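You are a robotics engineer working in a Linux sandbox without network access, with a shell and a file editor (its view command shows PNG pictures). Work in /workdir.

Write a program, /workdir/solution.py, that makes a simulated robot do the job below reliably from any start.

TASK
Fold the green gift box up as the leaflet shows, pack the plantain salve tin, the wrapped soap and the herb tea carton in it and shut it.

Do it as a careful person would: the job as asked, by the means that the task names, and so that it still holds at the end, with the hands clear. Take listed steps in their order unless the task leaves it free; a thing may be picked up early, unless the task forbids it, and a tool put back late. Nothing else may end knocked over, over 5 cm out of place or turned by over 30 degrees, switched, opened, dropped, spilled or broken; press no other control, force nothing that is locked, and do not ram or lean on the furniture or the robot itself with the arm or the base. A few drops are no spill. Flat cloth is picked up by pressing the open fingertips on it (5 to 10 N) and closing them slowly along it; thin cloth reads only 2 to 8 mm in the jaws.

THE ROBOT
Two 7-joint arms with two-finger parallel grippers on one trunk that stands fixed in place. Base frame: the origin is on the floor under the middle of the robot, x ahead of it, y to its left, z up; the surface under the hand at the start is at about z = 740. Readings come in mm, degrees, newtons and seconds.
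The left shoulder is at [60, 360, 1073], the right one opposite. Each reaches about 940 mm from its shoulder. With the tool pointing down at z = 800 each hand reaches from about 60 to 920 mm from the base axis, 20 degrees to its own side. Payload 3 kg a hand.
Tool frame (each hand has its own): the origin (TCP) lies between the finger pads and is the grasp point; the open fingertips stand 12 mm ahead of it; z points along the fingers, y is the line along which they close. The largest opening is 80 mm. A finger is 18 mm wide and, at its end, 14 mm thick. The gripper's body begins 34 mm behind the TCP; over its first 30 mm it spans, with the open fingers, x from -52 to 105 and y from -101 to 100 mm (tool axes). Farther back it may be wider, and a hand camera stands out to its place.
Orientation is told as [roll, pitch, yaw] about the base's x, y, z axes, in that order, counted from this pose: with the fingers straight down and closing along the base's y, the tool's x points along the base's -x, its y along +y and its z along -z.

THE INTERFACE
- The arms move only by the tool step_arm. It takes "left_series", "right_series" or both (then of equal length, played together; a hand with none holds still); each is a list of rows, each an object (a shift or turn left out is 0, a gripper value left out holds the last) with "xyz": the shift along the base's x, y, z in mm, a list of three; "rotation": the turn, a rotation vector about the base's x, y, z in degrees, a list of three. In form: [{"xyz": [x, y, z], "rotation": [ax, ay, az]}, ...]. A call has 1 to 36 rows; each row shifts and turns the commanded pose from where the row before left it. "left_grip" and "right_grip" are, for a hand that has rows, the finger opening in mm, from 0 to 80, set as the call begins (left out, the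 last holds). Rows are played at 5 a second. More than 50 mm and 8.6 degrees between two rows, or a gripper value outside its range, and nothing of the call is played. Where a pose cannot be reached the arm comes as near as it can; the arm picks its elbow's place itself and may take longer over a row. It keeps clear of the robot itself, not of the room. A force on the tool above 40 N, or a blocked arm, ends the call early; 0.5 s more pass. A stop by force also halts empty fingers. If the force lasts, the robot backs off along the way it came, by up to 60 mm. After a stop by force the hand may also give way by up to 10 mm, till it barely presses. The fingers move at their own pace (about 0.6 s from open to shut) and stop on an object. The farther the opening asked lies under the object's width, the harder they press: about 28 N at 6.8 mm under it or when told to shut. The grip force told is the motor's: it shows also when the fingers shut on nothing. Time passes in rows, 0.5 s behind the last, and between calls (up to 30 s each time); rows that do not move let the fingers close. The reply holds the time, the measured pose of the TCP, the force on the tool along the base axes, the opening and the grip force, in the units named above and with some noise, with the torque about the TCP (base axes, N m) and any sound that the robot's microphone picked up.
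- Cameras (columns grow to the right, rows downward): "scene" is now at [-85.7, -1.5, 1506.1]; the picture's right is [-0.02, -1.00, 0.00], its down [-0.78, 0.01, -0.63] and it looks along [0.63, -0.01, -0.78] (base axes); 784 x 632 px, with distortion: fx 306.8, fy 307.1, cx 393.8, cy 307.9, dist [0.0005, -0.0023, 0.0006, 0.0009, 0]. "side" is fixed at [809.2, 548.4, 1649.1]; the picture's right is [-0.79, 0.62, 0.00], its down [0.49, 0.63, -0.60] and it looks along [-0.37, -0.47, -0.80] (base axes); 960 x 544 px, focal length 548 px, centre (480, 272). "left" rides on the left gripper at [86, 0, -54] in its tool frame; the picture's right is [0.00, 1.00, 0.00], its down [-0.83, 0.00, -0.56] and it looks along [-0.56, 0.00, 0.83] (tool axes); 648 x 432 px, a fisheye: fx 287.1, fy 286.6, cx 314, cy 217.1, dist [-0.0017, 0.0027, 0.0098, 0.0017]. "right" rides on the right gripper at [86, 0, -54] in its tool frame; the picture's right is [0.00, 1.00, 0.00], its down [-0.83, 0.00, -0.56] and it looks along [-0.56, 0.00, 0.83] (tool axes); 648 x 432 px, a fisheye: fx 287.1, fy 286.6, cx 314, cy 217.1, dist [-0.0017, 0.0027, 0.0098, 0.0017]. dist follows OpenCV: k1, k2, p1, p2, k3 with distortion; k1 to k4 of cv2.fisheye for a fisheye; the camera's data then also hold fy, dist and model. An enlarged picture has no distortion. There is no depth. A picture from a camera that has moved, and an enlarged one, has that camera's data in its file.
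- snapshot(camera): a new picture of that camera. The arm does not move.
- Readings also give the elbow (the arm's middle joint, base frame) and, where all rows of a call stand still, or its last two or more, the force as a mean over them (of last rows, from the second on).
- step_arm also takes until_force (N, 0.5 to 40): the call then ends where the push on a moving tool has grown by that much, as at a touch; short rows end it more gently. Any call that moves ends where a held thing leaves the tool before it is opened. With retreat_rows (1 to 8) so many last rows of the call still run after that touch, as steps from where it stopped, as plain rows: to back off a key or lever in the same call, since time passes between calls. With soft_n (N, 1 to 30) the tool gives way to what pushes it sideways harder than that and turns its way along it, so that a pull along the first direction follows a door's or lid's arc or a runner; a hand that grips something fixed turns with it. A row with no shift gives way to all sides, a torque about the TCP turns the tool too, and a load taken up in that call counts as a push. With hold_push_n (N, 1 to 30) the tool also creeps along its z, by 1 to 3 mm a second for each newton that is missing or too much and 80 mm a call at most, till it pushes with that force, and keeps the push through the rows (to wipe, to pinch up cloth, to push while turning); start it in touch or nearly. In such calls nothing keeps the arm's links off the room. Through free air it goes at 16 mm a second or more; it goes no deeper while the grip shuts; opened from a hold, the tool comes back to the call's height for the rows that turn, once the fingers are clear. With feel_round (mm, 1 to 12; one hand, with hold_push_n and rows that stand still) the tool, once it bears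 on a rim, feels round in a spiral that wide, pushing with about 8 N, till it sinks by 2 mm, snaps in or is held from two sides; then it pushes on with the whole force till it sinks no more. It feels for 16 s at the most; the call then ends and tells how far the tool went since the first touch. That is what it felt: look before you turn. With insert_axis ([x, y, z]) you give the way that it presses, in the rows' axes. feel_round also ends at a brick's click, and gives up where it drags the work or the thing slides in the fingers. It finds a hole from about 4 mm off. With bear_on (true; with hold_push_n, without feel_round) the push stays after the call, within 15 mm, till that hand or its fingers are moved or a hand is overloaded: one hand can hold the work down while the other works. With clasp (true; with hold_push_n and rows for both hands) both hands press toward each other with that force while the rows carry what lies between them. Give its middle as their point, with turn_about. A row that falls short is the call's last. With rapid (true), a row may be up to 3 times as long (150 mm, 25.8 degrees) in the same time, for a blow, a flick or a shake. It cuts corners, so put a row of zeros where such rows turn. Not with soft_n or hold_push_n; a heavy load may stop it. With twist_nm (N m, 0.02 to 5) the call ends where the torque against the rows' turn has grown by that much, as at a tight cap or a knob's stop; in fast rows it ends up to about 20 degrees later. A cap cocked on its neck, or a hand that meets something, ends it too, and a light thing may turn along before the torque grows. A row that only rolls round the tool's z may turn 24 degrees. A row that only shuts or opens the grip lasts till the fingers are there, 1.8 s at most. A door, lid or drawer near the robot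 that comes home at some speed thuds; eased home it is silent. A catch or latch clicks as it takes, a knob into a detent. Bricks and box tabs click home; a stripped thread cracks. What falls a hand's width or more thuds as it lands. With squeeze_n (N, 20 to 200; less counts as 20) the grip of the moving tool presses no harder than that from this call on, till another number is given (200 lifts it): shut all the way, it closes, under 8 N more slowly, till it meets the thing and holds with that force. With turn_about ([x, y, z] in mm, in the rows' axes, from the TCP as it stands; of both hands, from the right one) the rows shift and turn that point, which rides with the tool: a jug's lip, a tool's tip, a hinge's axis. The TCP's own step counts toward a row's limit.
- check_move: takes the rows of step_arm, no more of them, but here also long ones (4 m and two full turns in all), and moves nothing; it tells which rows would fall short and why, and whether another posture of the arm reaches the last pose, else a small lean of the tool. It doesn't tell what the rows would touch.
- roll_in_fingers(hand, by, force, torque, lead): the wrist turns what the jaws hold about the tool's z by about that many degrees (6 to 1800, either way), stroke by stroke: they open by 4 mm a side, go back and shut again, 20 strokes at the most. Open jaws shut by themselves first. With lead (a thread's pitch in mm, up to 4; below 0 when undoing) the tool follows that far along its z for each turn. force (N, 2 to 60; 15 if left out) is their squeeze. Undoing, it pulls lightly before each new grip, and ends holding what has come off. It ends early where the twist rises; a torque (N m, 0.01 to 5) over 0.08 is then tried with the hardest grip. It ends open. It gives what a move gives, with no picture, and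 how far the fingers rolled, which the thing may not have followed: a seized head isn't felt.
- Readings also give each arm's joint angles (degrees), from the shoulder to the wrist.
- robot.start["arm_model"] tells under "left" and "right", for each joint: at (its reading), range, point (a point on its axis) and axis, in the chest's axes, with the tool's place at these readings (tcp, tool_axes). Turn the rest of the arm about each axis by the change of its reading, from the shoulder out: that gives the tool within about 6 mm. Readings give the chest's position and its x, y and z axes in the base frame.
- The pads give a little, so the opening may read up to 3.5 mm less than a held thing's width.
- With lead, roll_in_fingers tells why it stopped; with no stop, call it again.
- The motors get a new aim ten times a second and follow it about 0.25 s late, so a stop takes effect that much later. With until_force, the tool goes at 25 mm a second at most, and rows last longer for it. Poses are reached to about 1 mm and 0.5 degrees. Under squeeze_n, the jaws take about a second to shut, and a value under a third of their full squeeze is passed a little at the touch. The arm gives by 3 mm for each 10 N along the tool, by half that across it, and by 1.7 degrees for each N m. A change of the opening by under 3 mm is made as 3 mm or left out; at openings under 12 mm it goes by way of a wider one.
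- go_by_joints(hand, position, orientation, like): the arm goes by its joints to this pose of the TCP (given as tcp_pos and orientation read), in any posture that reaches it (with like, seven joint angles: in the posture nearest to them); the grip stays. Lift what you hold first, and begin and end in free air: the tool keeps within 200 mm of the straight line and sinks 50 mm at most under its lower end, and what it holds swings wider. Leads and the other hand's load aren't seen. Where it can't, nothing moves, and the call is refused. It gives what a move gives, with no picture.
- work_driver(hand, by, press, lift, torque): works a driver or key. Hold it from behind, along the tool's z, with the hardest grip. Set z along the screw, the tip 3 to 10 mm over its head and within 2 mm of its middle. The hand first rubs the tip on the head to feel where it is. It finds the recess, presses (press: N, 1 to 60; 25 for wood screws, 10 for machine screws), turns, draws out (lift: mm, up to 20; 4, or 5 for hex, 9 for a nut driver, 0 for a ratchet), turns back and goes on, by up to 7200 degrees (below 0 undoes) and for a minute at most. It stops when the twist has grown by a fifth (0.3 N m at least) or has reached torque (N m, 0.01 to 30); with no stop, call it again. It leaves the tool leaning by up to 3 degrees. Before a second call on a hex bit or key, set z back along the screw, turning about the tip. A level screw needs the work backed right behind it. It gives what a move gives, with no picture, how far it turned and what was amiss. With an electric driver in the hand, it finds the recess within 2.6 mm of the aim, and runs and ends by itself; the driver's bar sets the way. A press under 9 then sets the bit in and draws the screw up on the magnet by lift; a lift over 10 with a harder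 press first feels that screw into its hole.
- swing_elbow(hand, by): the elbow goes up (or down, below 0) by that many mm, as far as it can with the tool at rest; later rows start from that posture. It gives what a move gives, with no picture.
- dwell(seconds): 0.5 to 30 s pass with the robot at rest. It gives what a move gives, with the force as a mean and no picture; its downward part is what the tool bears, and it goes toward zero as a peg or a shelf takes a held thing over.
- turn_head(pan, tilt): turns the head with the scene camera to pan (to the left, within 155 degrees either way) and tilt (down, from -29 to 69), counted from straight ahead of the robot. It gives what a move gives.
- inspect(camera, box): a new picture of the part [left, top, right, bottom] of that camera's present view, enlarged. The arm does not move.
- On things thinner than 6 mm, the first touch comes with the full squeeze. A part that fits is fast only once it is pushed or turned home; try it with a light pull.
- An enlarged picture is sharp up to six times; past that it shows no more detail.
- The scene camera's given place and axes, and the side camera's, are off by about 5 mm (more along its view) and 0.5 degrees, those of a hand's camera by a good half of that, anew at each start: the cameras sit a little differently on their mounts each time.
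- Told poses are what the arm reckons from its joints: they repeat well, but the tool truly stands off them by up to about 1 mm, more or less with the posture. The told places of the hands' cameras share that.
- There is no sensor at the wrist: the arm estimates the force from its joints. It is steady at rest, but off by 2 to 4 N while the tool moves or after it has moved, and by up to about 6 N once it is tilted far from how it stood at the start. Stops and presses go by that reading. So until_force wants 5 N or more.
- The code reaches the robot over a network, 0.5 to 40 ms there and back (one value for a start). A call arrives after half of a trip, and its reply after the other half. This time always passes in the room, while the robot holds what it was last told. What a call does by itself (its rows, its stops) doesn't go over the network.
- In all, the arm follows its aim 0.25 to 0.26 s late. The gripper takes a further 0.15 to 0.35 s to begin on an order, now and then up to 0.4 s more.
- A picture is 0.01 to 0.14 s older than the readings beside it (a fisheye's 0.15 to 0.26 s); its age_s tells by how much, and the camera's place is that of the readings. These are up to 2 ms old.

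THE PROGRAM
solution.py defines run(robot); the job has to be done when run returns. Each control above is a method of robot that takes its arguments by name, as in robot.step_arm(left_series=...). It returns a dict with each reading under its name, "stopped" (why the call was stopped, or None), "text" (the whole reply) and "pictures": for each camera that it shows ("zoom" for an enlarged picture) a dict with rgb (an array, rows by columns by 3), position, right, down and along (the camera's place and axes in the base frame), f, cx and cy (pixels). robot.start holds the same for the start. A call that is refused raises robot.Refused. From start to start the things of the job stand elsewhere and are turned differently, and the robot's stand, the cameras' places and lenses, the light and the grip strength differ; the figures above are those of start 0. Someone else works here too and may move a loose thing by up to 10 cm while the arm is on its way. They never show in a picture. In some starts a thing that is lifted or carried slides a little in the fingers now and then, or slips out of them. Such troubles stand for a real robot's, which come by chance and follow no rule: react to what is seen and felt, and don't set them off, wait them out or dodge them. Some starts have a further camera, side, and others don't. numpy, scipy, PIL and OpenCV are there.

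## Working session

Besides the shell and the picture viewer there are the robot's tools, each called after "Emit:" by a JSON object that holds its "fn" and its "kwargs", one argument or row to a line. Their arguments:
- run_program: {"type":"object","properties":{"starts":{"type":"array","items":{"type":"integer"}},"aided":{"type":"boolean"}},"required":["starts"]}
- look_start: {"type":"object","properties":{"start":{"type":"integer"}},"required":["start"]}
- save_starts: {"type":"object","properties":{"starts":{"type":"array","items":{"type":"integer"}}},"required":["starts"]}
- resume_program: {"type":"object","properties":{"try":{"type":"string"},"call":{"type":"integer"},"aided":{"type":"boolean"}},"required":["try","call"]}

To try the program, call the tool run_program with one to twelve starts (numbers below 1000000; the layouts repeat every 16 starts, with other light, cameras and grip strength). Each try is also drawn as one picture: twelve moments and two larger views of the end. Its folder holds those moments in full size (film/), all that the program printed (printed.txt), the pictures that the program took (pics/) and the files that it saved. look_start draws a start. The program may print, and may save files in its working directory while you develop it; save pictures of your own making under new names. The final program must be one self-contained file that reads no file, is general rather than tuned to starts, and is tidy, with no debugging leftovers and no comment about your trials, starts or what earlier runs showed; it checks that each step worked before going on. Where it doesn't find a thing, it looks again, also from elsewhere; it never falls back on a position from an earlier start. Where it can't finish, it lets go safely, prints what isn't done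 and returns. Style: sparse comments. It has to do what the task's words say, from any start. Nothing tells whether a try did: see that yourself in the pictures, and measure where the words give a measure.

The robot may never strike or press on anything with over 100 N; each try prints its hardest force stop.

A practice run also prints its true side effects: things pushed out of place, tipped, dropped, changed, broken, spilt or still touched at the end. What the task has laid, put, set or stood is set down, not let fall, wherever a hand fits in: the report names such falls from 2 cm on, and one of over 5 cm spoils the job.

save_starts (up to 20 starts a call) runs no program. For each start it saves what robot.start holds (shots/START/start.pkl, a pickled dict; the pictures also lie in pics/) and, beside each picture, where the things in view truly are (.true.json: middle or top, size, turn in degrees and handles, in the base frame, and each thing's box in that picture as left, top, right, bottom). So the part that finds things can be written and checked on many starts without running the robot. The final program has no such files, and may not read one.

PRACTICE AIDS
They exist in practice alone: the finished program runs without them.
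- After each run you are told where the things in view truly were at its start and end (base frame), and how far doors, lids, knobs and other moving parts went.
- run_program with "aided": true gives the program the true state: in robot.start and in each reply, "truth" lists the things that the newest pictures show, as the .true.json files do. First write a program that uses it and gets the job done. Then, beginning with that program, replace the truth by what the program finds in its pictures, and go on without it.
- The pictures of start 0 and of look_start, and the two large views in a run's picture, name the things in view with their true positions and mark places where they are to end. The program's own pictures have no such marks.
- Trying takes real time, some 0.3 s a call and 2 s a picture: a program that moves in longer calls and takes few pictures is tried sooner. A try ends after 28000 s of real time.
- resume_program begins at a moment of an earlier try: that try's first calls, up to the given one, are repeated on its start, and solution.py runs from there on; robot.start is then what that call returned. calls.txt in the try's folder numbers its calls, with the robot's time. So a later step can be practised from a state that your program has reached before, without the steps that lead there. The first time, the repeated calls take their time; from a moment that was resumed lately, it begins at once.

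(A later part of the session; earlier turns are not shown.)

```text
truly, parts that move: green gift box left inner wall turns from 90 (shut) to 0 (open) degrees: 0 at the start, 0 to 106.6 on the way, 84.8 at the end; green gift box left wall top turns from 90 (shut) to 0 (open) degrees: 0 at the start, 0 to 99.3 on the way, 94.9 at the end; green gift box left front ear turns from 90 (shut) to 0 (open) degrees: -0 at the start, -18 to 135.1 on the way, 89.4 at the end; green gift box left outer wall turns from 90 (shut) to 0 (open) degrees: -0 at the start, -0.7 to 90.4 on the way, 89.5 at the end; green gift box right lid wing turns from 90 (shut) to 0 (open) degrees: 0 at the start, 0 to 161.6 on the way, 92.3 at the end; green gift box right back ear turns from 90 (shut) to 0 (open) degrees: 0 at the start, -27.8 to 135.2 on the way, 89.5 at the end; green gift box left back ear turns from 90 (shut) to 0 (open) degrees: 0 at the start, -27.8 to 138.6 on the way, 89.5 at the end; green gift box right wall top turns from 90 (shut) to 0 (open) degrees: 0 at the start, -0.1 to 95.2 on the way, 94 at the end
The box is folded, packed and shut.

start 102: the program ran to its end; ended at 1002 s after 564 calls; force stops 2, the hardest at 40 N; side effects: none; picture: runs/101_start102/film.png
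truly, at the start (base frame, mm): green gift box middle [555.0, -118.0, 741.0], turned -67.0 degrees; plantain salve tin middle [521.0, 139.0, 749.0], turned -34.0 degrees; green gift box inside top [559.0, -116.0, 743.0], turned -67.0 degrees; wrapped soap middle [707.0, 159.0, 749.0], turned 163.0 degrees; herb tea carton middle [736.0, -339.0, 749.0], turned 8.0 degrees; green gift box left inner wall middle [482.0, 52.0, 741.0], turned to 0.0 degrees (shut 90.0, open 0.0); green gift box left wall top middle [495.0, 24.0, 741.0], turned to 0.0 degrees (shut 90.0, open 0.0); green gift box left back ear middle [584.0, 17.0, 741.0], turned to 0.0 degrees (shut 90.0, open 0.0); green gift box left outer wall middle [507.0, -6.0, 741.0], turned to -0.0 degrees (shut 90.0, open 0.0); green gift box right front ear middle [526.0, -253.0, 741.0], turned to -0.0 degrees (shut 90.0, open 0.0); green gift box left lid wing middle [663.0, 40.0, 741.0], turned to 0.0 degrees (shut 90.0, open 0.0); green gift box left front ear middle [437.0, -45.0, 741.0], turned to -0.0 degrees (shut 90.0, open 0.0); green gift box right outer wall middle [603.0, -230.0, 741.0], turned to -0.0 degrees (shut 90.0, open 0.0); green gift box right wall top middle [616.0, -259.0, 741.0], turned to 0.0 degrees (shut 90.0, open 0.0); green gift box front wall middle [481.0, -150.0, 741.0], turned to -0.0 degrees (shut 90.0, open 0.0); green gift box right inner wall middle [628.0, -288.0, 741.0], turned to 0.0 degrees (shut 90.0, open 0.0)
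truly, at the end (base frame, mm): green gift box middle [507.0, 1.0, 741.0], turned -90.0 degrees; plantain salve tin middle [504.0, 1.0, 752.0], turned -35.0 degrees; green gift box inside top [511.0, 1.0, 743.0], turned -90.0 degrees; wrapped soap middle [507.0, 49.0, 752.0], turned 178.0 degrees; herb tea carton middle [510.0, -51.0, 752.0], turned 3.0 degrees; green gift box left wall top middle [506.0, 91.0, 798.0], turned to 94.9 degrees (shut 90.0, open 0.0); green gift box right wall top middle [507.0, -90.0, 798.0], turned to 93.7 degrees (shut 90.0, open 0.0); green gift box left outer wall middle [506.0, 94.0, 770.0], turned to 89.6 degrees (shut 90.0, open 0.0); green gift box right outer wall middle [507.0, -93.0, 770.0], turned to 89.5 degrees (shut 90.0, open 0.0); green gift box right front ear middle [477.0, -90.0, 769.0], turned to 89.4 degrees (shut 90.0, open 0.0); green gift box left front ear middle [476.0, 90.0, 769.0], turned to 89.4 degrees (shut 90.0, open 0.0); green gift box left inner wall middle [506.0, 87.0, 770.0], turned to 85.2 degrees (shut 90.0, open 0.0); green gift box right inner wall middle [507.0, -86.0, 770.0], turned to 85.5 degrees (shut 90.0, open 0.0); green gift box left back ear middle [535.0, 91.0, 768.0], turned to 89.5 degrees (shut 90.0, open 0.0); green gift box right back ear middle [536.0, -89.0, 768.0], turned to 89.5 degrees (shut 90.0, open 0.0); green gift box right lid wing middle [508.0, -80.0, 776.0], turned to 94.4 degrees (shut 90.0, open 0.0)
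truly, parts that move: green gift box left inner wall turns from 90 (shut) to 0 (open) degrees: 0 at the start, 0 to 107.2 on the way, 85.2 at the end; green gift box left wall top turns from 90 (shut) to 0 (open) degrees: 0 at the start, -0.1 to 99.4 on the way, 94.9 at the end; green gift box left back ear turns from 90 (shut) to 0 (open) degrees: 0 at the start, -27.8 to 132.5 on the way, 89.5 at the end; green gift box left outer wall turns from 90 (shut) to 0 (open) degrees: -0 at the start, -0.1 to 90.4 on the way, 89.6 at the end; green gift box right front ear turns from 90 (shut) to 0 (open) degrees: -0 at the start, -13.9 to 135.7 on the way, 89.4 at the end; green gift box left lid wing turns from 90 (shut) to 0 (open) degrees: 0 at the start, 0 to 162.6 on the way, 96.9 at the end; green gift box left front ear turns from 90 (shut) to 0 (open) degrees: -0 at the start, -13.9 to 129.5 on the way, 89.4 at the end; green gift box right outer wall turns from 90 (shut) to 0 (open) degrees: -0 at the start, -0 to 90.4 on the way, 89.5 at the end
The box is folded, packed and shut.

start 103: the program ran to its end; ended at 1044 s after 597 calls; force stops 3, the hardest at 40 N; side effects: none; picture: runs/101_start103/film.png
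truly, at the start (base frame, mm): green gift box middle [684.0, -72.0, 741.0], turned 135.0 degrees; plantain salve tin middle [877.0, 261.0, 749.0], turned -72.0 degrees; green gift box inside top [681.0, -75.0, 743.0], turned 135.0 degrees; wrapped soap middle [666.0, 176.0, 749.0], turned -130.0 degrees; herb tea carton middle [653.0, -355.0, 749.0], turned -120.0 degrees; green gift box tuck flap middle [518.0, -240.0, 741.0], turned to -0.0 degrees (shut 90.0, open 0.0); green gift box lid middle [571.0, -186.0, 741.0], turned to -0.0 degrees (shut 90.0, open 0.0); green gift box left lid wing middle [644.0, -259.0, 741.0], turned to 0.0 degrees (shut 90.0, open 0.0); green gift box right inner wall middle [553.0, 58.0, 741.0], turned to 0.0 degrees (shut 90.0, open 0.0); green gift box right front ear middle [660.0, 64.0, 741.0], turned to -0.0 degrees (shut 90.0, open 0.0); green gift box right wall top middle [575.0, 36.0, 741.0], turned to 0.0 degrees (shut 90.0, open 0.0); green gift box back wall middle [627.0, -130.0, 741.0], turned to -0.0 degrees (shut 90.0, open 0.0); green gift box right lid wing middle [498.0, -114.0, 741.0], turned to 0.0 degrees (shut 90.0, open 0.0); green gift box left back ear middle [708.0, -208.0, 741.0], turned to 0.0 degrees (shut 90.0, open 0.0); green gift box right outer wall middle [598.0, 14.0, 741.0], turned to -0.0 degrees (shut 90.0, open 0.0); green gift box right back ear middle [548.0, -49.0, 741.0], turned to 0.0 degrees (shut 90.0, open 0.0)
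truly, at the end (base frame, mm): green gift box middle [521.0, -4.0, 742.0], turned -96.0 degrees; plantain salve tin middle [518.0, -4.0, 752.0], turned -71.0 degrees; green gift box inside top [525.0, -5.0, 743.0], turned -96.0 degrees; wrapped soap middle [530.0, 47.0, 752.0], turned 172.0 degrees; herb tea carton middle [519.0, -54.0, 753.0], turned 177.0 degrees; green gift box right wall top middle [512.0, -94.0, 798.0], turned to 93.7 degrees (shut 90.0, open 0.0); green gift box left wall top middle [530.0, 86.0, 798.0], turned to 94.8 degrees (shut 90.0, open 0.0); green gift box right outer wall middle [512.0, -97.0, 770.0], turned to 89.5 degrees (shut 90.0, open 0.0); green gift box right front ear middle [482.0, -91.0, 769.0], turned to 89.4 degrees (shut 90.0, open 0.0); green gift box right back ear middle [541.0, -97.0, 768.0], turned to 89.5 degrees (shut 90.0, open 0.0); green gift box right inner wall middle [513.0, -90.0, 770.0], turned to 85.6 degrees (shut 90.0, open 0.0); green gift box left front ear middle [500.0, 88.0, 769.0], turned to 89.4 degrees (shut 90.0, open 0.0); green gift box right lid wing middle [514.0, -84.0, 776.0], turned to 94.5 degrees (shut 90.0, open 0.0); green gift box left outer wall middle [531.0, 89.0, 770.0], turned to 89.5 degrees (shut 90.0, open 0.0); green gift box left inner wall middle [530.0, 82.0, 770.0], turned to 84.7 degrees (shut 90.0, open 0.0); green gift box left lid wing middle [530.0, 75.0, 776.0], turned to 96.2 degrees (shut 90.0, open 0.0)
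truly, parts that move: green gift box tuck flap turns from 90 (shut) to 0 (open) degrees: -0 at the start, -0 to 111.9 on the way, 88.3 at the end; green gift box lid turns from 90 (shut) to 0 (open) degrees: -0 at the start, -0 to 91.3 on the way, 91.3 at the end; green gift box left lid wing turns from 90 (shut) to 0 (open) degrees: 0 at the start, 0 to 161.4 on the way, 96.2 at the end; green gift box right inner wall turns from 90 (shut) to 0 (open) degrees: 0 at the start, -0.1 to 109.7 on the way, 85.6 at the end; green gift box right front ear turns from 90 (shut) to 0 (open) degrees: -0 at the start, -11.3 to 132.3 on the way, 89.4 at the end; green gift box right wall top turns from 90 (shut) to 0 (open) degrees: 0 at the start, -0.1 to 95 on the way, 93.7 at the end; green gift box back wall turns from 90 (shut) to 0 (open) degrees: -0 at the start, -0 to 147.5 on the way, 91.3 at the end; green gift box right lid wing turns from 90 (shut) to 0 (open) degrees: 0 at the start, 0 to 158.7 on the way, 94.5 at the end
stow: a move was cut short: stopped in row 5 (left hand): the held thing left the tool; the commanded pose is now the measured one
The box is folded, packed and shut.

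start 104: the program ran to its end; ended at 1097 s after 617 calls; force stops 1, the hardest at 40 N; side effects: none; picture: runs/101_start104/film.png
truly, at the start (base frame, mm): green gift box middle [576.0, -23.0, 741.0], turned -99.0 degrees; plantain salve tin middle [526.0, 216.0, 749.0], turned -160.0 degrees; green gift box inside top [580.0, -24.0, 743.0], turned -99.0 degrees; wrapped soap middle [716.0, 296.0, 749.0], turned -158.0 degrees; herb tea carton middle [737.0, -326.0, 749.0], turned 3.0 degrees; green gift box right back ear middle [636.0, -147.0, 741.0], turned to 0.0 degrees (shut 90.0, open 0.0); green gift box right inner wall middle [546.0, -206.0, 741.0], turned to 0.0 degrees (shut 90.0, open 0.0); green gift box right wall top middle [551.0, -175.0, 741.0], turned to 0.0 degrees (shut 90.0, open 0.0); green gift box right outer wall middle [556.0, -143.0, 741.0], turned to -0.0 degrees (shut 90.0, open 0.0); green gift box right lid wing middle [718.0, -151.0, 741.0], turned to 0.0 degrees (shut 90.0, open 0.0); green gift box right front ear middle [479.0, -121.0, 741.0], turned to -0.0 degrees (shut 90.0, open 0.0); green gift box back wall middle [656.0, -36.0, 741.0], turned to -0.0 degrees (shut 90.0, open 0.0); green gift box lid middle [734.0, -49.0, 741.0], turned to -0.0 degrees (shut 90.0, open 0.0); green gift box tuck flap middle [809.0, -62.0, 741.0], turned to -0.0 degrees (shut 90.0, open 0.0); green gift box front wall middle [497.0, -10.0, 741.0], turned to -0.0 degrees (shut 90.0, open 0.0); green gift box left front ear middle [516.0, 101.0, 741.0], turned to -0.0 degrees (shut 90.0, open 0.0)
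truly, at the end (base frame, mm): green gift box middle [514.0, -3.0, 742.0], turned -92.0 degrees; plantain salve tin middle [511.0, -3.0, 752.0], turned -161.0 degrees; green gift box inside top [518.0, -3.0, 743.0], turned -92.0 degrees; wrapped soap middle [517.0, 45.0, 752.0], turned 175.0 degrees; herb tea carton middle [515.0, -52.0, 753.0], turned 0.0 degrees; green gift box right lid wing middle [541.0, -84.0, 849.0], turned to 96.6 degrees (shut 90.0, open 0.0); green gift box left lid wing middle [547.0, 75.0, 849.0], turned to 97.9 degrees (shut 90.0, open 0.0); green gift box right wall top middle [510.0, -93.0, 798.0], turned to 95.0 degrees (shut 90.0, open 0.0); green gift box left wall top middle [517.0, 87.0, 798.0], turned to 94.6 degrees (shut 90.0, open 0.0); green gift box right outer wall middle [510.0, -96.0, 770.0], turned to 89.6 degrees (shut 90.0, open 0.0); green gift box right front ear middle [481.0, -92.0, 769.0], turned to 89.5 degrees (shut 90.0, open 0.0); green gift box right inner wall middle [510.0, -90.0, 770.0], turned to 85.2 degrees (shut 90.0, open 0.0); green gift box left outer wall middle [517.0, 90.0, 770.0], turned to 89.5 degrees (shut 90.0, open 0.0); green gift box right back ear middle [540.0, -94.0, 769.0], turned to 89.4 degrees (shut 90.0, open 0.0); green gift box left front ear middle [488.0, 88.0, 769.0], turned to 89.5 degrees (shut 90.0, open 0.0); green gift box left inner wall middle [517.0, 83.0, 770.0], turned to 84.7 degrees (shut 90.0, open 0.0)
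truly, parts that move: green gift box right back ear turns from 90 (shut) to 0 (open) degrees: 0 at the start, -27.8 to 133 on the way, 89.4 at the end; green gift box right inner wall turns from 90 (shut) to 0 (open) degrees: 0 at the start, -0.1 to 111.3 on the way, 85.2 at the end; green gift box right wall top turns from 90 (shut) to 0 (open) degrees: 0 at the start, -0.1 to 95 on the way, 95 at the end; green gift box right outer wall turns from 90 (shut) to 0 (open) degrees: -0 at the start, -0 to 90.4 on the way, 89.6 at the end; green gift box right lid wing turns from 90 (shut) to 0 (open) degrees: 0 at the start, 0 to 162.2 on the way, 96.6 at the end; green gift box right front ear turns from 90 (shut) to 0 (open) degrees: -0 at the start, -12.8 to 132.8 on the way, 89.5 at the end; green gift box back wall turns from 90 (shut) to 0 (open) degrees: -0 at the start, -0 to 147.7 on the way, 89.3 at the end; green gift box lid turns from 90 (shut) to 0 (open) degrees: -0 at the start, -0 to 18.4 on the way, 3.1 at the end
Stopped: fold_wing does not leave the card folded. Not done: shut the lid

start 105: the program ran to its end; ended at 973 s after 538 calls; force stops 0; side effects: none; picture: runs/101_start105/film.png
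truly, at the start (base frame, mm): green gift box middle [599.0, 170.0, 741.0], turned -137.0 degrees; plantain salve tin middle [524.0, 409.0, 749.0], turned -115.0 degrees; green gift box inside top [601.0, 167.0, 743.0], turned -137.0 degrees; wrapped soap middle [744.0, 419.0, 749.0], turned 59.0 degrees; herb tea carton middle [588.0, -175.0, 749.0], turned -167.0 degrees; green gift box right inner wall middle [463.0, 44.0, 741.0], turned to 0.0 degrees (shut 90.0, open 0.0); green gift box right wall top middle [486.0, 65.0, 741.0], turned to 0.0 degrees (shut 90.0, open 0.0); green gift box right back ear middle [570.0, 35.0, 741.0], turned to 0.0 degrees (shut 90.0, open 0.0); green gift box right lid wing middle [633.0, -18.0, 741.0], turned to 0.0 degrees (shut 90.0, open 0.0); green gift box right outer wall middle [509.0, 87.0, 741.0], turned to -0.0 degrees (shut 90.0, open 0.0); green gift box right front ear middle [462.0, 151.0, 741.0], turned to -0.0 degrees (shut 90.0, open 0.0); green gift box back wall middle [654.0, 111.0, 741.0], turned to -0.0 degrees (shut 90.0, open 0.0); green gift box lid middle [708.0, 53.0, 741.0], turned to -0.0 degrees (shut 90.0, open 0.0); green gift box front wall middle [544.0, 229.0, 741.0], turned to 0.0 degrees (shut 90.0, open 0.0); green gift box tuck flap middle [760.0, -3.0, 741.0], turned to -0.0 degrees (shut 90.0, open 0.0); green gift box left front ear middle [627.0, 305.0, 741.0], turned to -0.0 degrees (shut 90.0, open 0.0)
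truly, at the end (base frame, mm): green gift box middle [532.0, 55.0, 742.0], turned -87.0 degrees; plantain salve tin middle [530.0, 54.0, 752.0], turned -115.0 degrees; green gift box inside top [536.0, 56.0, 743.0], turned -87.0 degrees; wrapped soap middle [531.0, 106.0, 752.0], turned 1.0 degrees; herb tea carton middle [537.0, 5.0, 753.0], turned -174.0 degrees; green gift box left wall top middle [527.0, 146.0, 798.0], turned to 94.9 degrees (shut 90.0, open 0.0); green gift box left outer wall middle [527.0, 149.0, 770.0], turned to 89.5 degrees (shut 90.0, open 0.0); green gift box left front ear middle [497.0, 144.0, 769.0], turned to 89.4 degrees (shut 90.0, open 0.0); green gift box left inner wall middle [527.0, 142.0, 770.0], turned to 84.6 degrees (shut 90.0, open 0.0); green gift box left lid wing middle [528.0, 135.0, 776.0], turned to 95.6 degrees (shut 90.0, open 0.0); green gift box left back ear middle [556.0, 147.0, 768.0], turned to 89.5 degrees (shut 90.0, open 0.0); green gift box lid middle [532.0, 55.0, 796.0], turned to 91.3 degrees (shut 90.0, open 0.0); green gift box front wall middle [479.0, 53.0, 770.0], turned to 89.1 degrees (shut 90.0, open 0.0); green gift box tuck flap middle [482.0, 53.0, 769.0], turned to 88.3 degrees (shut 90.0, open 0.0); green gift box right wall top middle [537.0, -35.0, 798.0], turned to 93.8 degrees (shut 90.0, open 0.0); green gift box back wall middle [584.0, 58.0, 770.0], turned to 91.3 degrees (shut 90.0, open 0.0)
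truly, parts that move: green gift box right inner wall turns from 90 (shut) to 0 (open) degrees: 0 at the start, 0 to 112.2 on the way, 85.4 at the end; green gift box right wall top turns from 90 (shut) to 0 (open) degrees: 0 at the start, -0.1 to 95 on the way, 93.8 at the end; green gift box right back ear turns from 90 (shut) to 0 (open) degrees: 0 at the start, -27.8 to 129.9 on the way, 89.5 at the end; green gift box right lid wing turns from 90 (shut) to 0 (open) degrees: 0 at the start, 0 to 163.4 on the way, 97.4 at the end; green gift box right outer wall turns from 90 (shut) to 0 (open) degrees: -0 at the start, -0.5 to 90.4 on the way, 89.6 at the end; green gift box right front ear turns from 90 (shut) to 0 (open) degrees: -0 at the start, -13.9 to 131.8 on the way, 89.5 at the end; green gift box back wall turns from 90 (shut) to 0 (open) degrees: -0 at the start, -0 to 148.1 on the way, 91.3 at the end; green gift box lid turns from 90 (shut) to 0 (open) degrees: -0 at the start, -0 to 91.3 on the way, 91.3 at the end
The box is folded, packed and shut.

start 106: the program ran to its end; ended at 1019 s after 571 calls; force stops 2, the hardest at 40 N; side effects: none; picture: runs/101_start106/film.png
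truly, at the start (base frame, mm): green gift box middle [617.0, 93.0, 741.0], turned 173.0 degrees; plantain salve tin middle [423.0, 277.0, 749.0], turned -139.0 degrees; green gift box inside top [617.0, 89.0, 743.0], turned 173.0 degrees; wrapped soap middle [447.0, 419.0, 749.0], turned -166.0 degrees; herb tea carton middle [547.0, -271.0, 749.0], turned -131.0 degrees; green gift box right lid wing middle [495.0, -53.0, 741.0], turned to 0.0 degrees (shut 90.0, open 0.0); green gift box right back ear middle [495.0, 28.0, 741.0], turned to 0.0 degrees (shut 90.0, open 0.0); green gift box lid middle [597.0, -66.0, 741.0], turned to -0.0 degrees (shut 90.0, open 0.0); green gift box back wall middle [607.0, 12.0, 741.0], turned to -0.0 degrees (shut 90.0, open 0.0); green gift box tuck flap middle [587.0, -141.0, 741.0], turned to -0.0 degrees (shut 90.0, open 0.0); green gift box right front ear middle [516.0, 186.0, 741.0], turned to -0.0 degrees (shut 90.0, open 0.0); green gift box right outer wall middle [496.0, 109.0, 741.0], turned to -0.0 degrees (shut 90.0, open 0.0); green gift box right wall top middle [465.0, 113.0, 741.0], turned to 0.0 degrees (shut 90.0, open 0.0); green gift box right inner wall middle [434.0, 117.0, 741.0], turned to 0.0 degrees (shut 90.0, open 0.0); green gift box front wall middle [628.0, 173.0, 741.0], turned to 0.0 degrees (shut 90.0, open 0.0); green gift box left lid wing middle [699.0, -80.0, 741.0], turned to 0.0 degrees (shut 90.0, open 0.0)
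truly, at the end (base frame, mm): green gift box middle [446.0, -5.0, 742.0], turned -89.0 degrees; plantain salve tin middle [443.0, -5.0, 752.0], turned -140.0 degrees; green gift box inside top [450.0, -4.0, 743.0], turned -89.0 degrees; wrapped soap middle [448.0, 43.0, 752.0], turned 178.0 degrees; herb tea carton middle [447.0, -55.0, 753.0], turned -177.0 degrees; green gift box right wall top middle [448.0, -95.0, 798.0], turned to 93.9 degrees (shut 90.0, open 0.0); green gift box left wall top middle [445.0, 86.0, 798.0], turned to 94.9 degrees (shut 90.0, open 0.0); green gift box right outer wall middle [448.0, -98.0, 770.0], turned to 89.5 degrees (shut 90.0, open 0.0); green gift box right back ear middle [477.0, -94.0, 768.0], turned to 89.5 degrees (shut 90.0, open 0.0); green gift box right inner wall middle [448.0, -91.0, 770.0], turned to 85.4 degrees (shut 90.0, open 0.0); green gift box right lid wing middle [448.0, -86.0, 775.0], turned to 91.1 degrees (shut 90.0, open 0.0); green gift box right front ear middle [418.0, -95.0, 769.0], turned to 89.4 degrees (shut 90.0, open 0.0); green gift box left outer wall middle [445.0, 89.0, 770.0], turned to 89.5 degrees (shut 90.0, open 0.0); green gift box left back ear middle [474.0, 86.0, 768.0], turned to 89.5 degrees (shut 90.0, open 0.0); green gift box left inner wall middle [445.0, 82.0, 770.0], turned to 84.8 degrees (shut 90.0, open 0.0); green gift box left front ear middle [415.0, 85.0, 769.0], turned to 89.4 degrees (shut 90.0, open 0.0)
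truly, parts that move: green gift box right lid wing turns from 90 (shut) to 0 (open) degrees: 0 at the start, 0 to 160.1 on the way, 91.1 at the end; green gift box right back ear turns from 90 (shut) to 0 (open) degrees: 0 at the start, -27.8 to 134.7 on the way, 89.5 at the end; green gift box lid turns from 90 (shut) to 0 (open) degrees: -0 at the start, -0 to 91.3 on the way, 91.3 at the end; green gift box back wall turns from 90 (shut) to 0 (open) degrees: -0 at the start, -0.1 to 148 on the way, 91.2 at the end; green gift box tuck flap turns from 90 (shut) to 0 (open) degrees: -0 at the start, -0 to 110.3 on the way, 88.2 at the end; green gift box right front ear turns from 90 (shut) to 0 (open) degrees: -0 at the start, -19.1 to 131.7 on the way, 89.4 at the end; green gift box right outer wall turns from 90 (shut) to 0 (open) degrees: -0 at the start, -0 to 90.4 on the way, 89.5 at the end; green gift box right wall top turns from 90 (shut) to 0 (open) degrees: 0 at the start, -0.1 to 95 on the way, 93.9 at the end
The box is folded, packed and shut.

start 107: the program ran to its end; ended at 1047 s after 564 calls; force stops 5, the hardest at 45 N; side effects: none; picture: runs/101_start107/film.png
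truly, at the start (base frame, mm): green gift box middle [458.0, -167.0, 741.0], turned 46.0 degrees; plantain salve tin middle [544.0, 318.0, 749.0], turned 81.0 degrees; green gift box inside top [455.0, -164.0, 743.0], turned 46.0 degrees; wrapped soap middle [504.0, 183.0, 749.0], turned -126.0 degrees; herb tea carton middle [500.0, -400.0, 749.0], turned 24.0 degrees; green gift box front wall middle [515.0, -223.0, 741.0], turned to -0.0 degrees (shut 90.0, open 0.0); green gift box left front ear middle [436.0, -303.0, 741.0], turned to -0.0 degrees (shut 90.0, open 0.0); green gift box left outer wall middle [372.0, -254.0, 741.0], turned to -0.0 degrees (shut 90.0, open 0.0); green gift box left wall top middle [350.0, -277.0, 741.0], turned to 0.0 degrees (shut 90.0, open 0.0); green gift box left inner wall middle [328.0, -299.0, 741.0], turned to 0.0 degrees (shut 90.0, open 0.0); green gift box back wall middle [400.0, -110.0, 741.0], turned to -0.0 degrees (shut 90.0, open 0.0); green gift box left back ear middle [322.0, -192.0, 741.0], turned to 0.0 degrees (shut 90.0, open 0.0); green gift box right front ear middle [594.0, -142.0, 741.0], turned to -0.0 degrees (shut 90.0, open 0.0); green gift box right outer wall middle [543.0, -79.0, 741.0], turned to -0.0 degrees (shut 90.0, open 0.0); green gift box right lid wing middle [414.0, 19.0, 741.0], turned to 0.0 degrees (shut 90.0, open 0.0); green gift box right wall top middle [565.0, -57.0, 741.0], turned to 0.0 degrees (shut 90.0, open 0.0)
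truly, at the end (base frame, mm): green gift box middle [438.0, -7.0, 742.0], turned -95.0 degrees; plantain salve tin middle [434.0, -7.0, 752.0], turned 79.0 degrees; green gift box inside top [442.0, -7.0, 743.0], turned -95.0 degrees; wrapped soap middle [444.0, 41.0, 752.0], turned 173.0 degrees; herb tea carton middle [434.0, -57.0, 753.0], turned -2.0 degrees; green gift box right wall top middle [431.0, -97.0, 798.0], turned to 94.6 degrees (shut 90.0, open 0.0); green gift box left wall top middle [446.0, 83.0, 798.0], turned to 94.9 degrees (shut 90.0, open 0.0); green gift box right back ear middle [460.0, -99.0, 768.0], turned to 89.5 degrees (shut 90.0, open 0.0); green gift box right outer wall middle [431.0, -100.0, 770.0], turned to 89.5 degrees (shut 90.0, open 0.0); green gift box right inner wall middle [431.0, -93.0, 770.0], turned to 84.6 degrees (shut 90.0, open 0.0); green gift box right lid wing middle [433.0, -87.0, 776.0], turned to 94.8 degrees (shut 90.0, open 0.0); green gift box left outer wall middle [446.0, 86.0, 770.0], turned to 89.5 degrees (shut 90.0, open 0.0); green gift box right front ear middle [401.0, -94.0, 769.0], turned to 89.4 degrees (shut 90.0, open 0.0); green gift box left back ear middle [475.0, 81.0, 768.0], turned to 89.5 degrees (shut 90.0, open 0.0); green gift box left front ear middle [416.0, 85.0, 769.0], turned to 89.4 degrees (shut 90.0, open 0.0); green gift box left inner wall middle [445.0, 79.0, 770.0], turned to 84.8 degrees (shut 90.0, open 0.0)
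truly, parts that move: green gift box front wall turns from 90 (shut) to 0 (open) degrees: -0 at the start, -0 to 138.6 on the way, 89.1 at the end; green gift box left front ear turns from 90 (shut) to 0 (open) degrees: -0 at the start, -8 to 132.8 on the way, 89.4 at the end; green gift box left outer wall turns from 90 (shut) to 0 (open) degrees: -0 at the start, -0.5 to 90.4 on the way, 89.5 at the end; green gift box left wall top turns from 90 (shut) to 0 (open) degrees: 0 at the start, -0.1 to 99.3 on the way, 94.9 at the end; green gift box left inner wall turns from 90 (shut) to 0 (open) degrees: 0 at the start, 0 to 106.6 on the way, 84.8 at the end; green gift box back wall turns from 90 (shut) to 0 (open) degrees: -0 at the start, -0 to 148 on the way, 91.3 at the end; green gift box left back ear turns from 90 (shut) to 0 (open) degrees: 0 at the start, -27.8 to 137.3 on the way, 89.5 at the end; green gift box right front ear turns from 90 (shut) to 0 (open) degrees: -0 at the start, -8 to 134.1 on the way, 89.4 at the end
The box is folded, packed and shut.

start 108: the program ran to its end; ended at 1091 s after 601 calls; force stops 1, the hardest at 40 N; side effects: none; picture: runs/101_start108/film.png
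truly, at the start (base frame, mm): green gift box middle [707.0, -9.0, 741.0], turned 63.0 degrees; plantain salve tin middle [510.0, 263.0, 749.0], turned -156.0 degrees; green gift box inside top [703.0, -7.0, 743.0], turned 63.0 degrees; wrapped soap middle [648.0, 230.0, 749.0], turned -41.0 degrees; herb tea carton middle [570.0, -287.0, 749.0], turned 111.0 degrees; green gift box left inner wall middle [622.0, -173.0, 741.0], turned to 0.0 degrees (shut 90.0, open 0.0); green gift box left wall top middle [636.0, -145.0, 741.0], turned to 0.0 degrees (shut 90.0, open 0.0); green gift box left outer wall middle [651.0, -117.0, 741.0], turned to -0.0 degrees (shut 90.0, open 0.0); green gift box left front ear middle [726.0, -145.0, 741.0], turned to -0.0 degrees (shut 90.0, open 0.0); green gift box right lid wing middle [610.0, 156.0, 741.0], turned to 0.0 degrees (shut 90.0, open 0.0); green gift box left back ear middle [584.0, -73.0, 741.0], turned to 0.0 degrees (shut 90.0, open 0.0); green gift box right back ear middle [687.0, 128.0, 741.0], turned to 0.0 degrees (shut 90.0, open 0.0); green gift box tuck flap middle [497.0, 99.0, 741.0], turned to -0.0 degrees (shut 90.0, open 0.0); green gift box lid middle [564.0, 65.0, 741.0], turned to -0.0 degrees (shut 90.0, open 0.0); green gift box left lid wing middle [517.0, -26.0, 741.0], turned to 0.0 degrees (shut 90.0, open 0.0); green gift box back wall middle [634.0, 29.0, 741.0], turned to -0.0 degrees (shut 90.0, open 0.0)
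truly, at the end (base frame, mm): green gift box middle [524.0, 1.0, 742.0], turned -87.0 degrees; plantain salve tin middle [522.0, 0.0, 752.0], turned -157.0 degrees; green gift box inside top [528.0, 1.0, 743.0], turned -87.0 degrees; wrapped soap middle [523.0, 49.0, 752.0], turned 0.0 degrees; herb tea carton middle [531.0, -49.0, 753.0], turned 6.0 degrees; green gift box left wall top middle [520.0, 91.0, 798.0], turned to 94.9 degrees (shut 90.0, open 0.0); green gift box right wall top middle [529.0, -89.0, 798.0], turned to 94.0 degrees (shut 90.0, open 0.0); green gift box left outer wall middle [520.0, 95.0, 770.0], turned to 89.5 degrees (shut 90.0, open 0.0); green gift box right front ear middle [499.0, -90.0, 769.0], turned to 89.4 degrees (shut 90.0, open 0.0); green gift box left front ear middle [490.0, 90.0, 769.0], turned to 89.4 degrees (shut 90.0, open 0.0); green gift box right outer wall middle [529.0, -92.0, 770.0], turned to 89.5 degrees (shut 90.0, open 0.0); green gift box left inner wall middle [520.0, 88.0, 770.0], turned to 84.8 degrees (shut 90.0, open 0.0); green gift box left back ear middle [549.0, 93.0, 768.0], turned to 89.5 degrees (shut 90.0, open 0.0); green gift box left lid wing middle [521.0, 81.0, 776.0], turned to 95.5 degrees (shut 90.0, open 0.0); green gift box right inner wall middle [529.0, -85.0, 770.0], turned to 85.2 degrees (shut 90.0, open 0.0); green gift box right lid wing middle [529.0, -79.0, 776.0], turned to 94.7 degrees (shut 90.0, open 0.0)
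truly, parts that move: green gift box left inner wall turns from 90 (shut) to 0 (open) degrees: 0 at the start, 0 to 106.9 on the way, 84.8 at the end; green gift box left wall top turns from 90 (shut) to 0 (open) degrees: 0 at the start, 0 to 99 on the way, 94.9 at the end; green gift box left outer wall turns from 90 (shut) to 0 (open) degrees: -0 at the start, -0.4 to 90.4 on the way, 89.5 at the end; green gift box left front ear turns from 90 (shut) to 0 (open) degrees: -0 at the start, -12.8 to 130.9 on the way, 89.4 at the end; green gift box right lid wing turns from 90 (shut) to 0 (open) degrees: 0 at the start, 0 to 159 on the way, 94.7 at the end; green gift box left back ear turns from 90 (shut) to 0 (open) degrees: 0 at the start, -27.8 to 133.7 on the way, 89.5 at the end; green gift box right back ear turns from 90 (shut) to 0 (open) degrees: 0 at the start, -27.8 to 139.9 on the way, 89.5 at the end; green gift box tuck flap turns from 90 (shut) to 0 (open) degrees: -0 at the start, -0 to 110 on the way, 88.2 at the end
The box is folded, packed and shut.

start 109: the program ran to its end; ended at 978 s after 543 calls; force stops 2, the hardest at 40 N; side effects: none; picture: runs/101_start109/film.png
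truly, at the start (base frame, mm): green gift box middle [504.0, -92.0, 741.0], turned -52.0 degrees; plantain salve tin middle [573.0, 215.0, 749.0], turned 123.0 degrees; green gift box inside top [508.0, -90.0, 743.0], turned -52.0 degrees; wrapped soap middle [699.0, 197.0, 749.0], turned -63.0 degrees; herb tea carton middle [424.0, -301.0, 749.0], turned 173.0 degrees; green gift box right inner wall middle [619.0, -238.0, 741.0], turned to 0.0 degrees (shut 90.0, open 0.0); green gift box right wall top middle [600.0, -213.0, 741.0], turned to 0.0 degrees (shut 90.0, open 0.0); green gift box right front ear middle [512.0, -230.0, 741.0], turned to -0.0 degrees (shut 90.0, open 0.0); green gift box right outer wall middle [580.0, -188.0, 741.0], turned to -0.0 degrees (shut 90.0, open 0.0); gift box leaflet middle [830.0, -240.0, 873.0], turned -108.0 degrees; green gift box right back ear middle [637.0, -132.0, 741.0], turned to 0.0 degrees (shut 90.0, open 0.0); green gift box front wall middle [441.0, -142.0, 741.0], turned to 0.0 degrees (shut 90.0, open 0.0); green gift box left lid wing middle [567.0, 88.0, 741.0], turned to 0.0 degrees (shut 90.0, open 0.0); green gift box right lid wing middle [695.0, -74.0, 741.0], turned to 0.0 degrees (shut 90.0, open 0.0); green gift box tuck flap middle [690.0, 54.0, 741.0], turned to -0.0 degrees (shut 90.0, open 0.0); green gift box left back ear middle [497.0, 45.0, 741.0], turned to 0.0 degrees (shut 90.0, open 0.0)
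truly, at the end (base frame, mm): green gift box middle [430.0, -9.0, 742.0], turned -100.0 degrees; plantain salve tin middle [427.0, -8.0, 752.0], turned 120.0 degrees; green gift box inside top [434.0, -10.0, 743.0], turned -100.0 degrees; wrapped soap middle [440.0, 41.0, 752.0], turned -12.0 degrees; herb tea carton middle [423.0, -58.0, 753.0], turned 173.0 degrees; green gift box right wall top middle [415.0, -98.0, 798.0], turned to 93.3 degrees (shut 90.0, open 0.0); green gift box right back ear middle [443.0, -103.0, 768.0], turned to 89.5 degrees (shut 90.0, open 0.0); green gift box left wall top middle [446.0, 80.0, 798.0], turned to 94.9 degrees (shut 90.0, open 0.0); green gift box right outer wall middle [414.0, -101.0, 770.0], turned to 89.5 degrees (shut 90.0, open 0.0); green gift box right inner wall middle [415.0, -94.0, 770.0], turned to 85.9 degrees (shut 90.0, open 0.0); green gift box right lid wing middle [417.0, -88.0, 776.0], turned to 94.6 degrees (shut 90.0, open 0.0); green gift box left outer wall middle [446.0, 83.0, 770.0], turned to 89.5 degrees (shut 90.0, open 0.0); green gift box left front ear middle [416.0, 85.0, 769.0], turned to 89.4 degrees (shut 90.0, open 0.0); green gift box right front ear middle [385.0, -93.0, 769.0], turned to 89.4 degrees (shut 90.0, open 0.0); green gift box left inner wall middle [445.0, 76.0, 770.0], turned to 84.4 degrees (shut 90.0, open 0.0); green gift box left back ear middle [474.0, 75.0, 768.0], turned to 89.5 degrees (shut 90.0, open 0.0)
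truly, parts that move: green gift box right inner wall turns from 90 (shut) to 0 (open) degrees: 0 at the start, -0.1 to 111.6 on the way, 85.9 at the end; green gift box right wall top turns from 90 (shut) to 0 (open) degrees: 0 at the start, -0.2 to 94.5 on the way, 93.3 at the end; green gift box right front ear turns from 90 (shut) to 0 (open) degrees: -0 at the start, -14.5 to 132.3 on the way, 89.4 at the end; green gift box right outer wall turns from 90 (shut) to 0 (open) degrees: -0 at the start, -0 to 90.5 on the way, 89.5 at the end; green gift box right back ear turns from 90 (shut) to 0 (open) degrees: 0 at the start, -25.8 to 134.5 on the way, 89.5 at the end; green gift box front wall turns from 90 (shut) to 0 (open) degrees: 0 at the start, 0 to 141.7 on the way, 89.1 at the end; green gift box left lid wing turns from 90 (shut) to 0 (open) degrees: 0 at the start, 0 to 160.8 on the way, 95.8 at the end; green gift box right lid wing turns from 90 (shut) to 0 (open) degrees: 0 at the start, 0 to 158.8 on the way, 94.6 at the end
The box is folded, packed and shut.

start 110: the program ran to its end; ended at 1004 s after 564 calls; force stops 0; side effects: none; picture: runs/101_start110/film.png
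truly, at the start (base frame, mm): green gift box middle [547.0, -97.0, 741.0], turned -109.0 degrees; plantain salve tin middle [524.0, 192.0, 749.0], turned 2.0 degrees; green gift box inside top [551.0, -98.0, 743.0], turned -109.0 degrees; wrapped soap middle [680.0, 127.0, 749.0], turned 22.0 degrees; herb tea carton middle [584.0, -406.0, 749.0], turned 92.0 degrees; green gift box left inner wall middle [609.0, 77.0, 741.0], turned to 0.0 degrees (shut 90.0, open 0.0); green gift box left wall top middle [598.0, 48.0, 741.0], turned to 0.0 degrees (shut 90.0, open 0.0); green gift box right back ear middle [584.0, -230.0, 741.0], turned to 0.0 degrees (shut 90.0, open 0.0); green gift box right inner wall middle [485.0, -272.0, 741.0], turned to 0.0 degrees (shut 90.0, open 0.0); green gift box right lid wing middle [664.0, -248.0, 741.0], turned to 0.0 degrees (shut 90.0, open 0.0); green gift box right wall top middle [495.0, -242.0, 741.0], turned to 0.0 degrees (shut 90.0, open 0.0); green gift box left outer wall middle [587.0, 18.0, 741.0], turned to -0.0 degrees (shut 90.0, open 0.0); green gift box left front ear middle [509.0, 36.0, 741.0], turned to -0.0 degrees (shut 90.0, open 0.0); green gift box right outer wall middle [506.0, -212.0, 741.0], turned to -0.0 degrees (shut 90.0, open 0.0); green gift box left back ear middle [659.0, -17.0, 741.0], turned to 0.0 degrees (shut 90.0, open 0.0); green gift box right front ear middle [434.0, -177.0, 741.0], turned to -0.0 degrees (shut 90.0, open 0.0)
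truly, at the end (base frame, mm): green gift box middle [444.0, -6.0, 741.0], turned -96.0 degrees; plantain salve tin middle [443.0, -5.0, 752.0], turned 1.0 degrees; green gift box inside top [448.0, -6.0, 743.0], turned -96.0 degrees; wrapped soap middle [452.0, 43.0, 752.0], turned -8.0 degrees; herb tea carton middle [442.0, -56.0, 752.0], turned -3.0 degrees; green gift box right wall top middle [435.0, -96.0, 798.0], turned to 93.8 degrees (shut 90.0, open 0.0); green gift box left wall top middle [453.0, 84.0, 798.0], turned to 94.9 degrees (shut 90.0, open 0.0); green gift box right back ear middle [464.0, -98.0, 768.0], turned to 89.5 degrees (shut 90.0, open 0.0); green gift box right outer wall middle [435.0, -99.0, 770.0], turned to 89.5 degrees (shut 90.0, open 0.0); green gift box right inner wall middle [436.0, -92.0, 770.0], turned to 85.4 degrees (shut 90.0, open 0.0); green gift box left outer wall middle [453.0, 87.0, 770.0], turned to 89.6 degrees (shut 90.0, open 0.0); green gift box right lid wing middle [437.0, -86.0, 776.0], turned to 94.7 degrees (shut 90.0, open 0.0); green gift box right front ear middle [406.0, -93.0, 769.0], turned to 89.4 degrees (shut 90.0, open 0.0); green gift box left front ear middle [423.0, 87.0, 769.0], turned to 89.4 degrees (shut 90.0, open 0.0); green gift box left back ear middle [482.0, 81.0, 768.0], turned to 89.5 degrees (shut 90.0, open 0.0); green gift box left inner wall middle [453.0, 81.0, 770.0], turned to 85.4 degrees (shut 90.0, open 0.0)
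truly, parts that move: green gift box left inner wall turns from 90 (shut) to 0 (open) degrees: 0 at the start, 0 to 107.1 on the way, 85.4 at the end; green gift box left wall top turns from 90 (shut) to 0 (open) degrees: 0 at the start, -0.1 to 99.5 on the way, 94.9 at the end; green gift box right back ear turns from 90 (shut) to 0 (open) degrees: 0 at the start, -27.8 to 136.5 on the way, 89.5 at the end; green gift box right inner wall turns from 90 (shut) to 0 (open) degrees: 0 at the start, -0.1 to 110.3 on the way, 85.4 at the end; green gift box right lid wing turns from 90 (shut) to 0 (open) degrees: 0 at the start, 0 to 159.1 on the way, 94.7 at the end; green gift box right wall top turns from 90 (shut) to 0 (open) degrees: 0 at the start, -0.1 to 95 on the way, 93.8 at the end; green gift box left outer wall turns from 90 (shut) to 0 (open) degrees: -0 at the start, -0.5 to 90.4 on the way, 89.6 at the end; green gift box left front ear turns from 90 (shut) to 0 (open) degrees: -0 at the start, -13.9 to 131.3 on the way, 89.4 at the end
The box is folded, packed and shut.
```

```bash
cd /workdir && ls && ls runs/101_start104 runs/101_start104/pics | tail -60 && cat runs/101_start104/printed.txt && wc -l solution.py src/*.py && diff solution.py keep/final_101.py && echo same
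```

```text
__pycache__
b.sh
c.sh
chk.py
dev.sh
dry.py
ds.py
e.sh
ed.py
exp.py
final.sh
full.py
geo.py
keep
kin.py
l.sh
lib.py
mk.sh
mont.py
ortho.py
pics
rec.py
runs
same.py
shifts.py
shots
solution.py
src
st.py
start0
state.py
sts.py
stu.py
summ.py
t1.py
t10.py
t11.py
t12.py
t13.py
t2.py
t3.py
t4.py
t5.py
t6.py
t7.py
t8.py
t88.py
t88b.py
t88c.py
t88d.py
t88e.py
t88f.py
t88g.py
t88h.py
t88i.py
t88j.py
t9.py
v
vlib.py
w.sh
z.sh
432_zoom.json
432_zoom.png
433_zoom.json
433_zoom.png
434_zoom.json
434_zoom.png
435_zoom.json
435_zoom.png
436_zoom.json
436_zoom.png
439_zoom.json
439_zoom.png
457_zoom.json
457_zoom.png
458_zoom.json
458_zoom.png
459_zoom.json
459_zoom.png
460_zoom.json
460_zoom.png
461_zoom.json
461_zoom.png
462_zoom.json
462_zoom.png
463_zoom.json
463_zoom.png
464_zoom.json
464_zoom.png
467_zoom.json
467_zoom.png
480_zoom.json
480_zoom.png
481_zoom.json
481_zoom.png
482_zoom.json
482_zoom.png
483_zoom.json
483_zoom.png
504_zoom.json
504_zoom.png
508_zoom.json
508_zoom.png
527_zoom.json
527_zoom.png
532_zoom.json
532_zoom.png
536_zoom.json
536_zoom.png
561_zoom.json
561_zoom.png
582_zoom.json
582_zoom.png
603_zoom.json
603_zoom.png
623_zoom.json
623_zoom.png
644_zoom.json
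644_zoom.png
665_zoom.json
665_zoom.png
Stopped: fold_wing does not leave the card folded. Not done: shut the lid
  1408 solution.py
   139 src/a_model.py
   166 src/b_arms.py
   329 src/c_sight.py
   136 src/d_bench.py
   331 src/e_fold.py
   215 src/f_pack.py
   104 src/g_job.py
   118 src/y_dev.py
    13 src/z_run.py
  2959 total
same
```

```bash
cd /workdir && cat src/g_job.py
```

```text
class Job(Folding, Packing):
    """Takes the steps in the leaflet's order, checks each and repeats it if need be."""

    def attempt(self, step, *args):
        try:
            step(*args)
        except (Trouble, self.robot.Refused) as trouble:
            print(f'{step.__name__}: {trouble}')
            self.let_go()
            return False
        self.rest()
        return True

    def stroke(self, wanted, step, *args):
        """Makes a stroke that should leave creases at the wanted angles, and looks at what it did."""
        self.loose += [name for name in wanted if name not in self.loose]
        if self.box.folds['back'] > 75:
            self.attempt(self.straighten) or self.look()
        self.attempt(step, *args)
        self.look(wanted, {name: (a + self.box.folds[name]) / 2 for name, a in wanted.items()})

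    def crease(self, wanted, slack, step, *args):
        for _ in range(4):
            self.stroke(wanted, step, *args)
            if all(self.box.folds[name] > a - slack for name, a in wanted.items()):
                return
        raise Trouble(f'{step.__name__} does not leave the card folded')

    def blank_in_place(self):
        x, y, _ = self.edge.local(self.box.world((0, 0, 0)))
        return abs(x - self.middle) < 15 and abs(y - JUT) < 4 and abs(wrap(self.box.yaw - self.edge.yaw)) < 2.5

    def lay_out(self):
        for _ in range(16):
            self.look()
            names, spots = self.in_the_way()
            if names:
                self.attempt(self.set_aside, names[0], spots)
            elif self.blank_in_place():
                return
            else:
                self.attempt(self.slide_blank)
        raise Trouble('the blank does not get to the edge of the table')

    def front_wall(self):
        if self.box.folds['front'] < 35:
            self.lay_out()
        self.fold_front()

    def fold(self):
        if not any(self.attempt(self.survey, *lookout) for lookout in ((135, 210), (130, 260), (170, 230))):
            raise Trouble('the workplace cannot be made out')
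        self.loose = [('front ear', s) for s in HAND]
        self.crease({'front': 86}, 6, self.front_wall)
        self.loose += ['lid', *(('back ear', s) for s in HAND)]
        self.crease({'back': 89}, 6, self.fold_back)
        for s in (1, -1):
            self.crease({('front ear', s): 81, ('back ear', s): 81}, 12, self.fold_ears, s)
        for s in (1, -1):
            self.side(s)
        self.settle('front', 'back')

    def side(self, s):
        outer, inner = ('outer', s), ('inner', s)
        self.crease({outer: 49}, 12, self.raise_side, s)
        self.arms.clicks = 0
        for _ in range(3):
            if self.box.folds[inner] == 0:
                self.stroke({outer: 90}, self.roll_side, s)
        if self.arms.clicks < 2 or self.box.folds[outer] < 84:
            raise Trouble(f'the tabs of the {HAND[s]} wall do not click home')
        self.settle(outer, ('front ear', s), ('back ear', s))

    def settle(self, *names):
        self.box = self.box.but(dict.fromkeys(names, 90))
        self.loose = [name for name in self.loose if name not in names]

    def fill(self):
        for name in GOODS:
            for _ in range(5):
                self.attempt(self.stow, name)
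                self.look()
                if self.packed(name):
                    break
            if not self.in_box(name):
                raise Trouble(f'the {name} does not get into the box')
        for name in ('carton', 'soap') * 2:
            self.attempt(self.draw_in, name)

    def shut(self):
        self.crease({('wing', 1): 93}, 8, self.fold_wing, 1)
        self.crease({'tuck': 50}, 14, self.start_tuck)
        self.crease({('wing', -1): 93}, 8, self.fold_wing, -1)
        self.box = self.box.but({'lid': min(3, self.box.folds['lid'])})  # the bent flap can make it seem to lean
        for _ in range(3):
            self.attempt(self.shut_lid)
            self.look_at_lid()
            if self.box.folds['lid'] > 86:
                return
            if self.box.folds['lid'] > 25:
                break
        raise Trouble('the lid does not stay shut')
```

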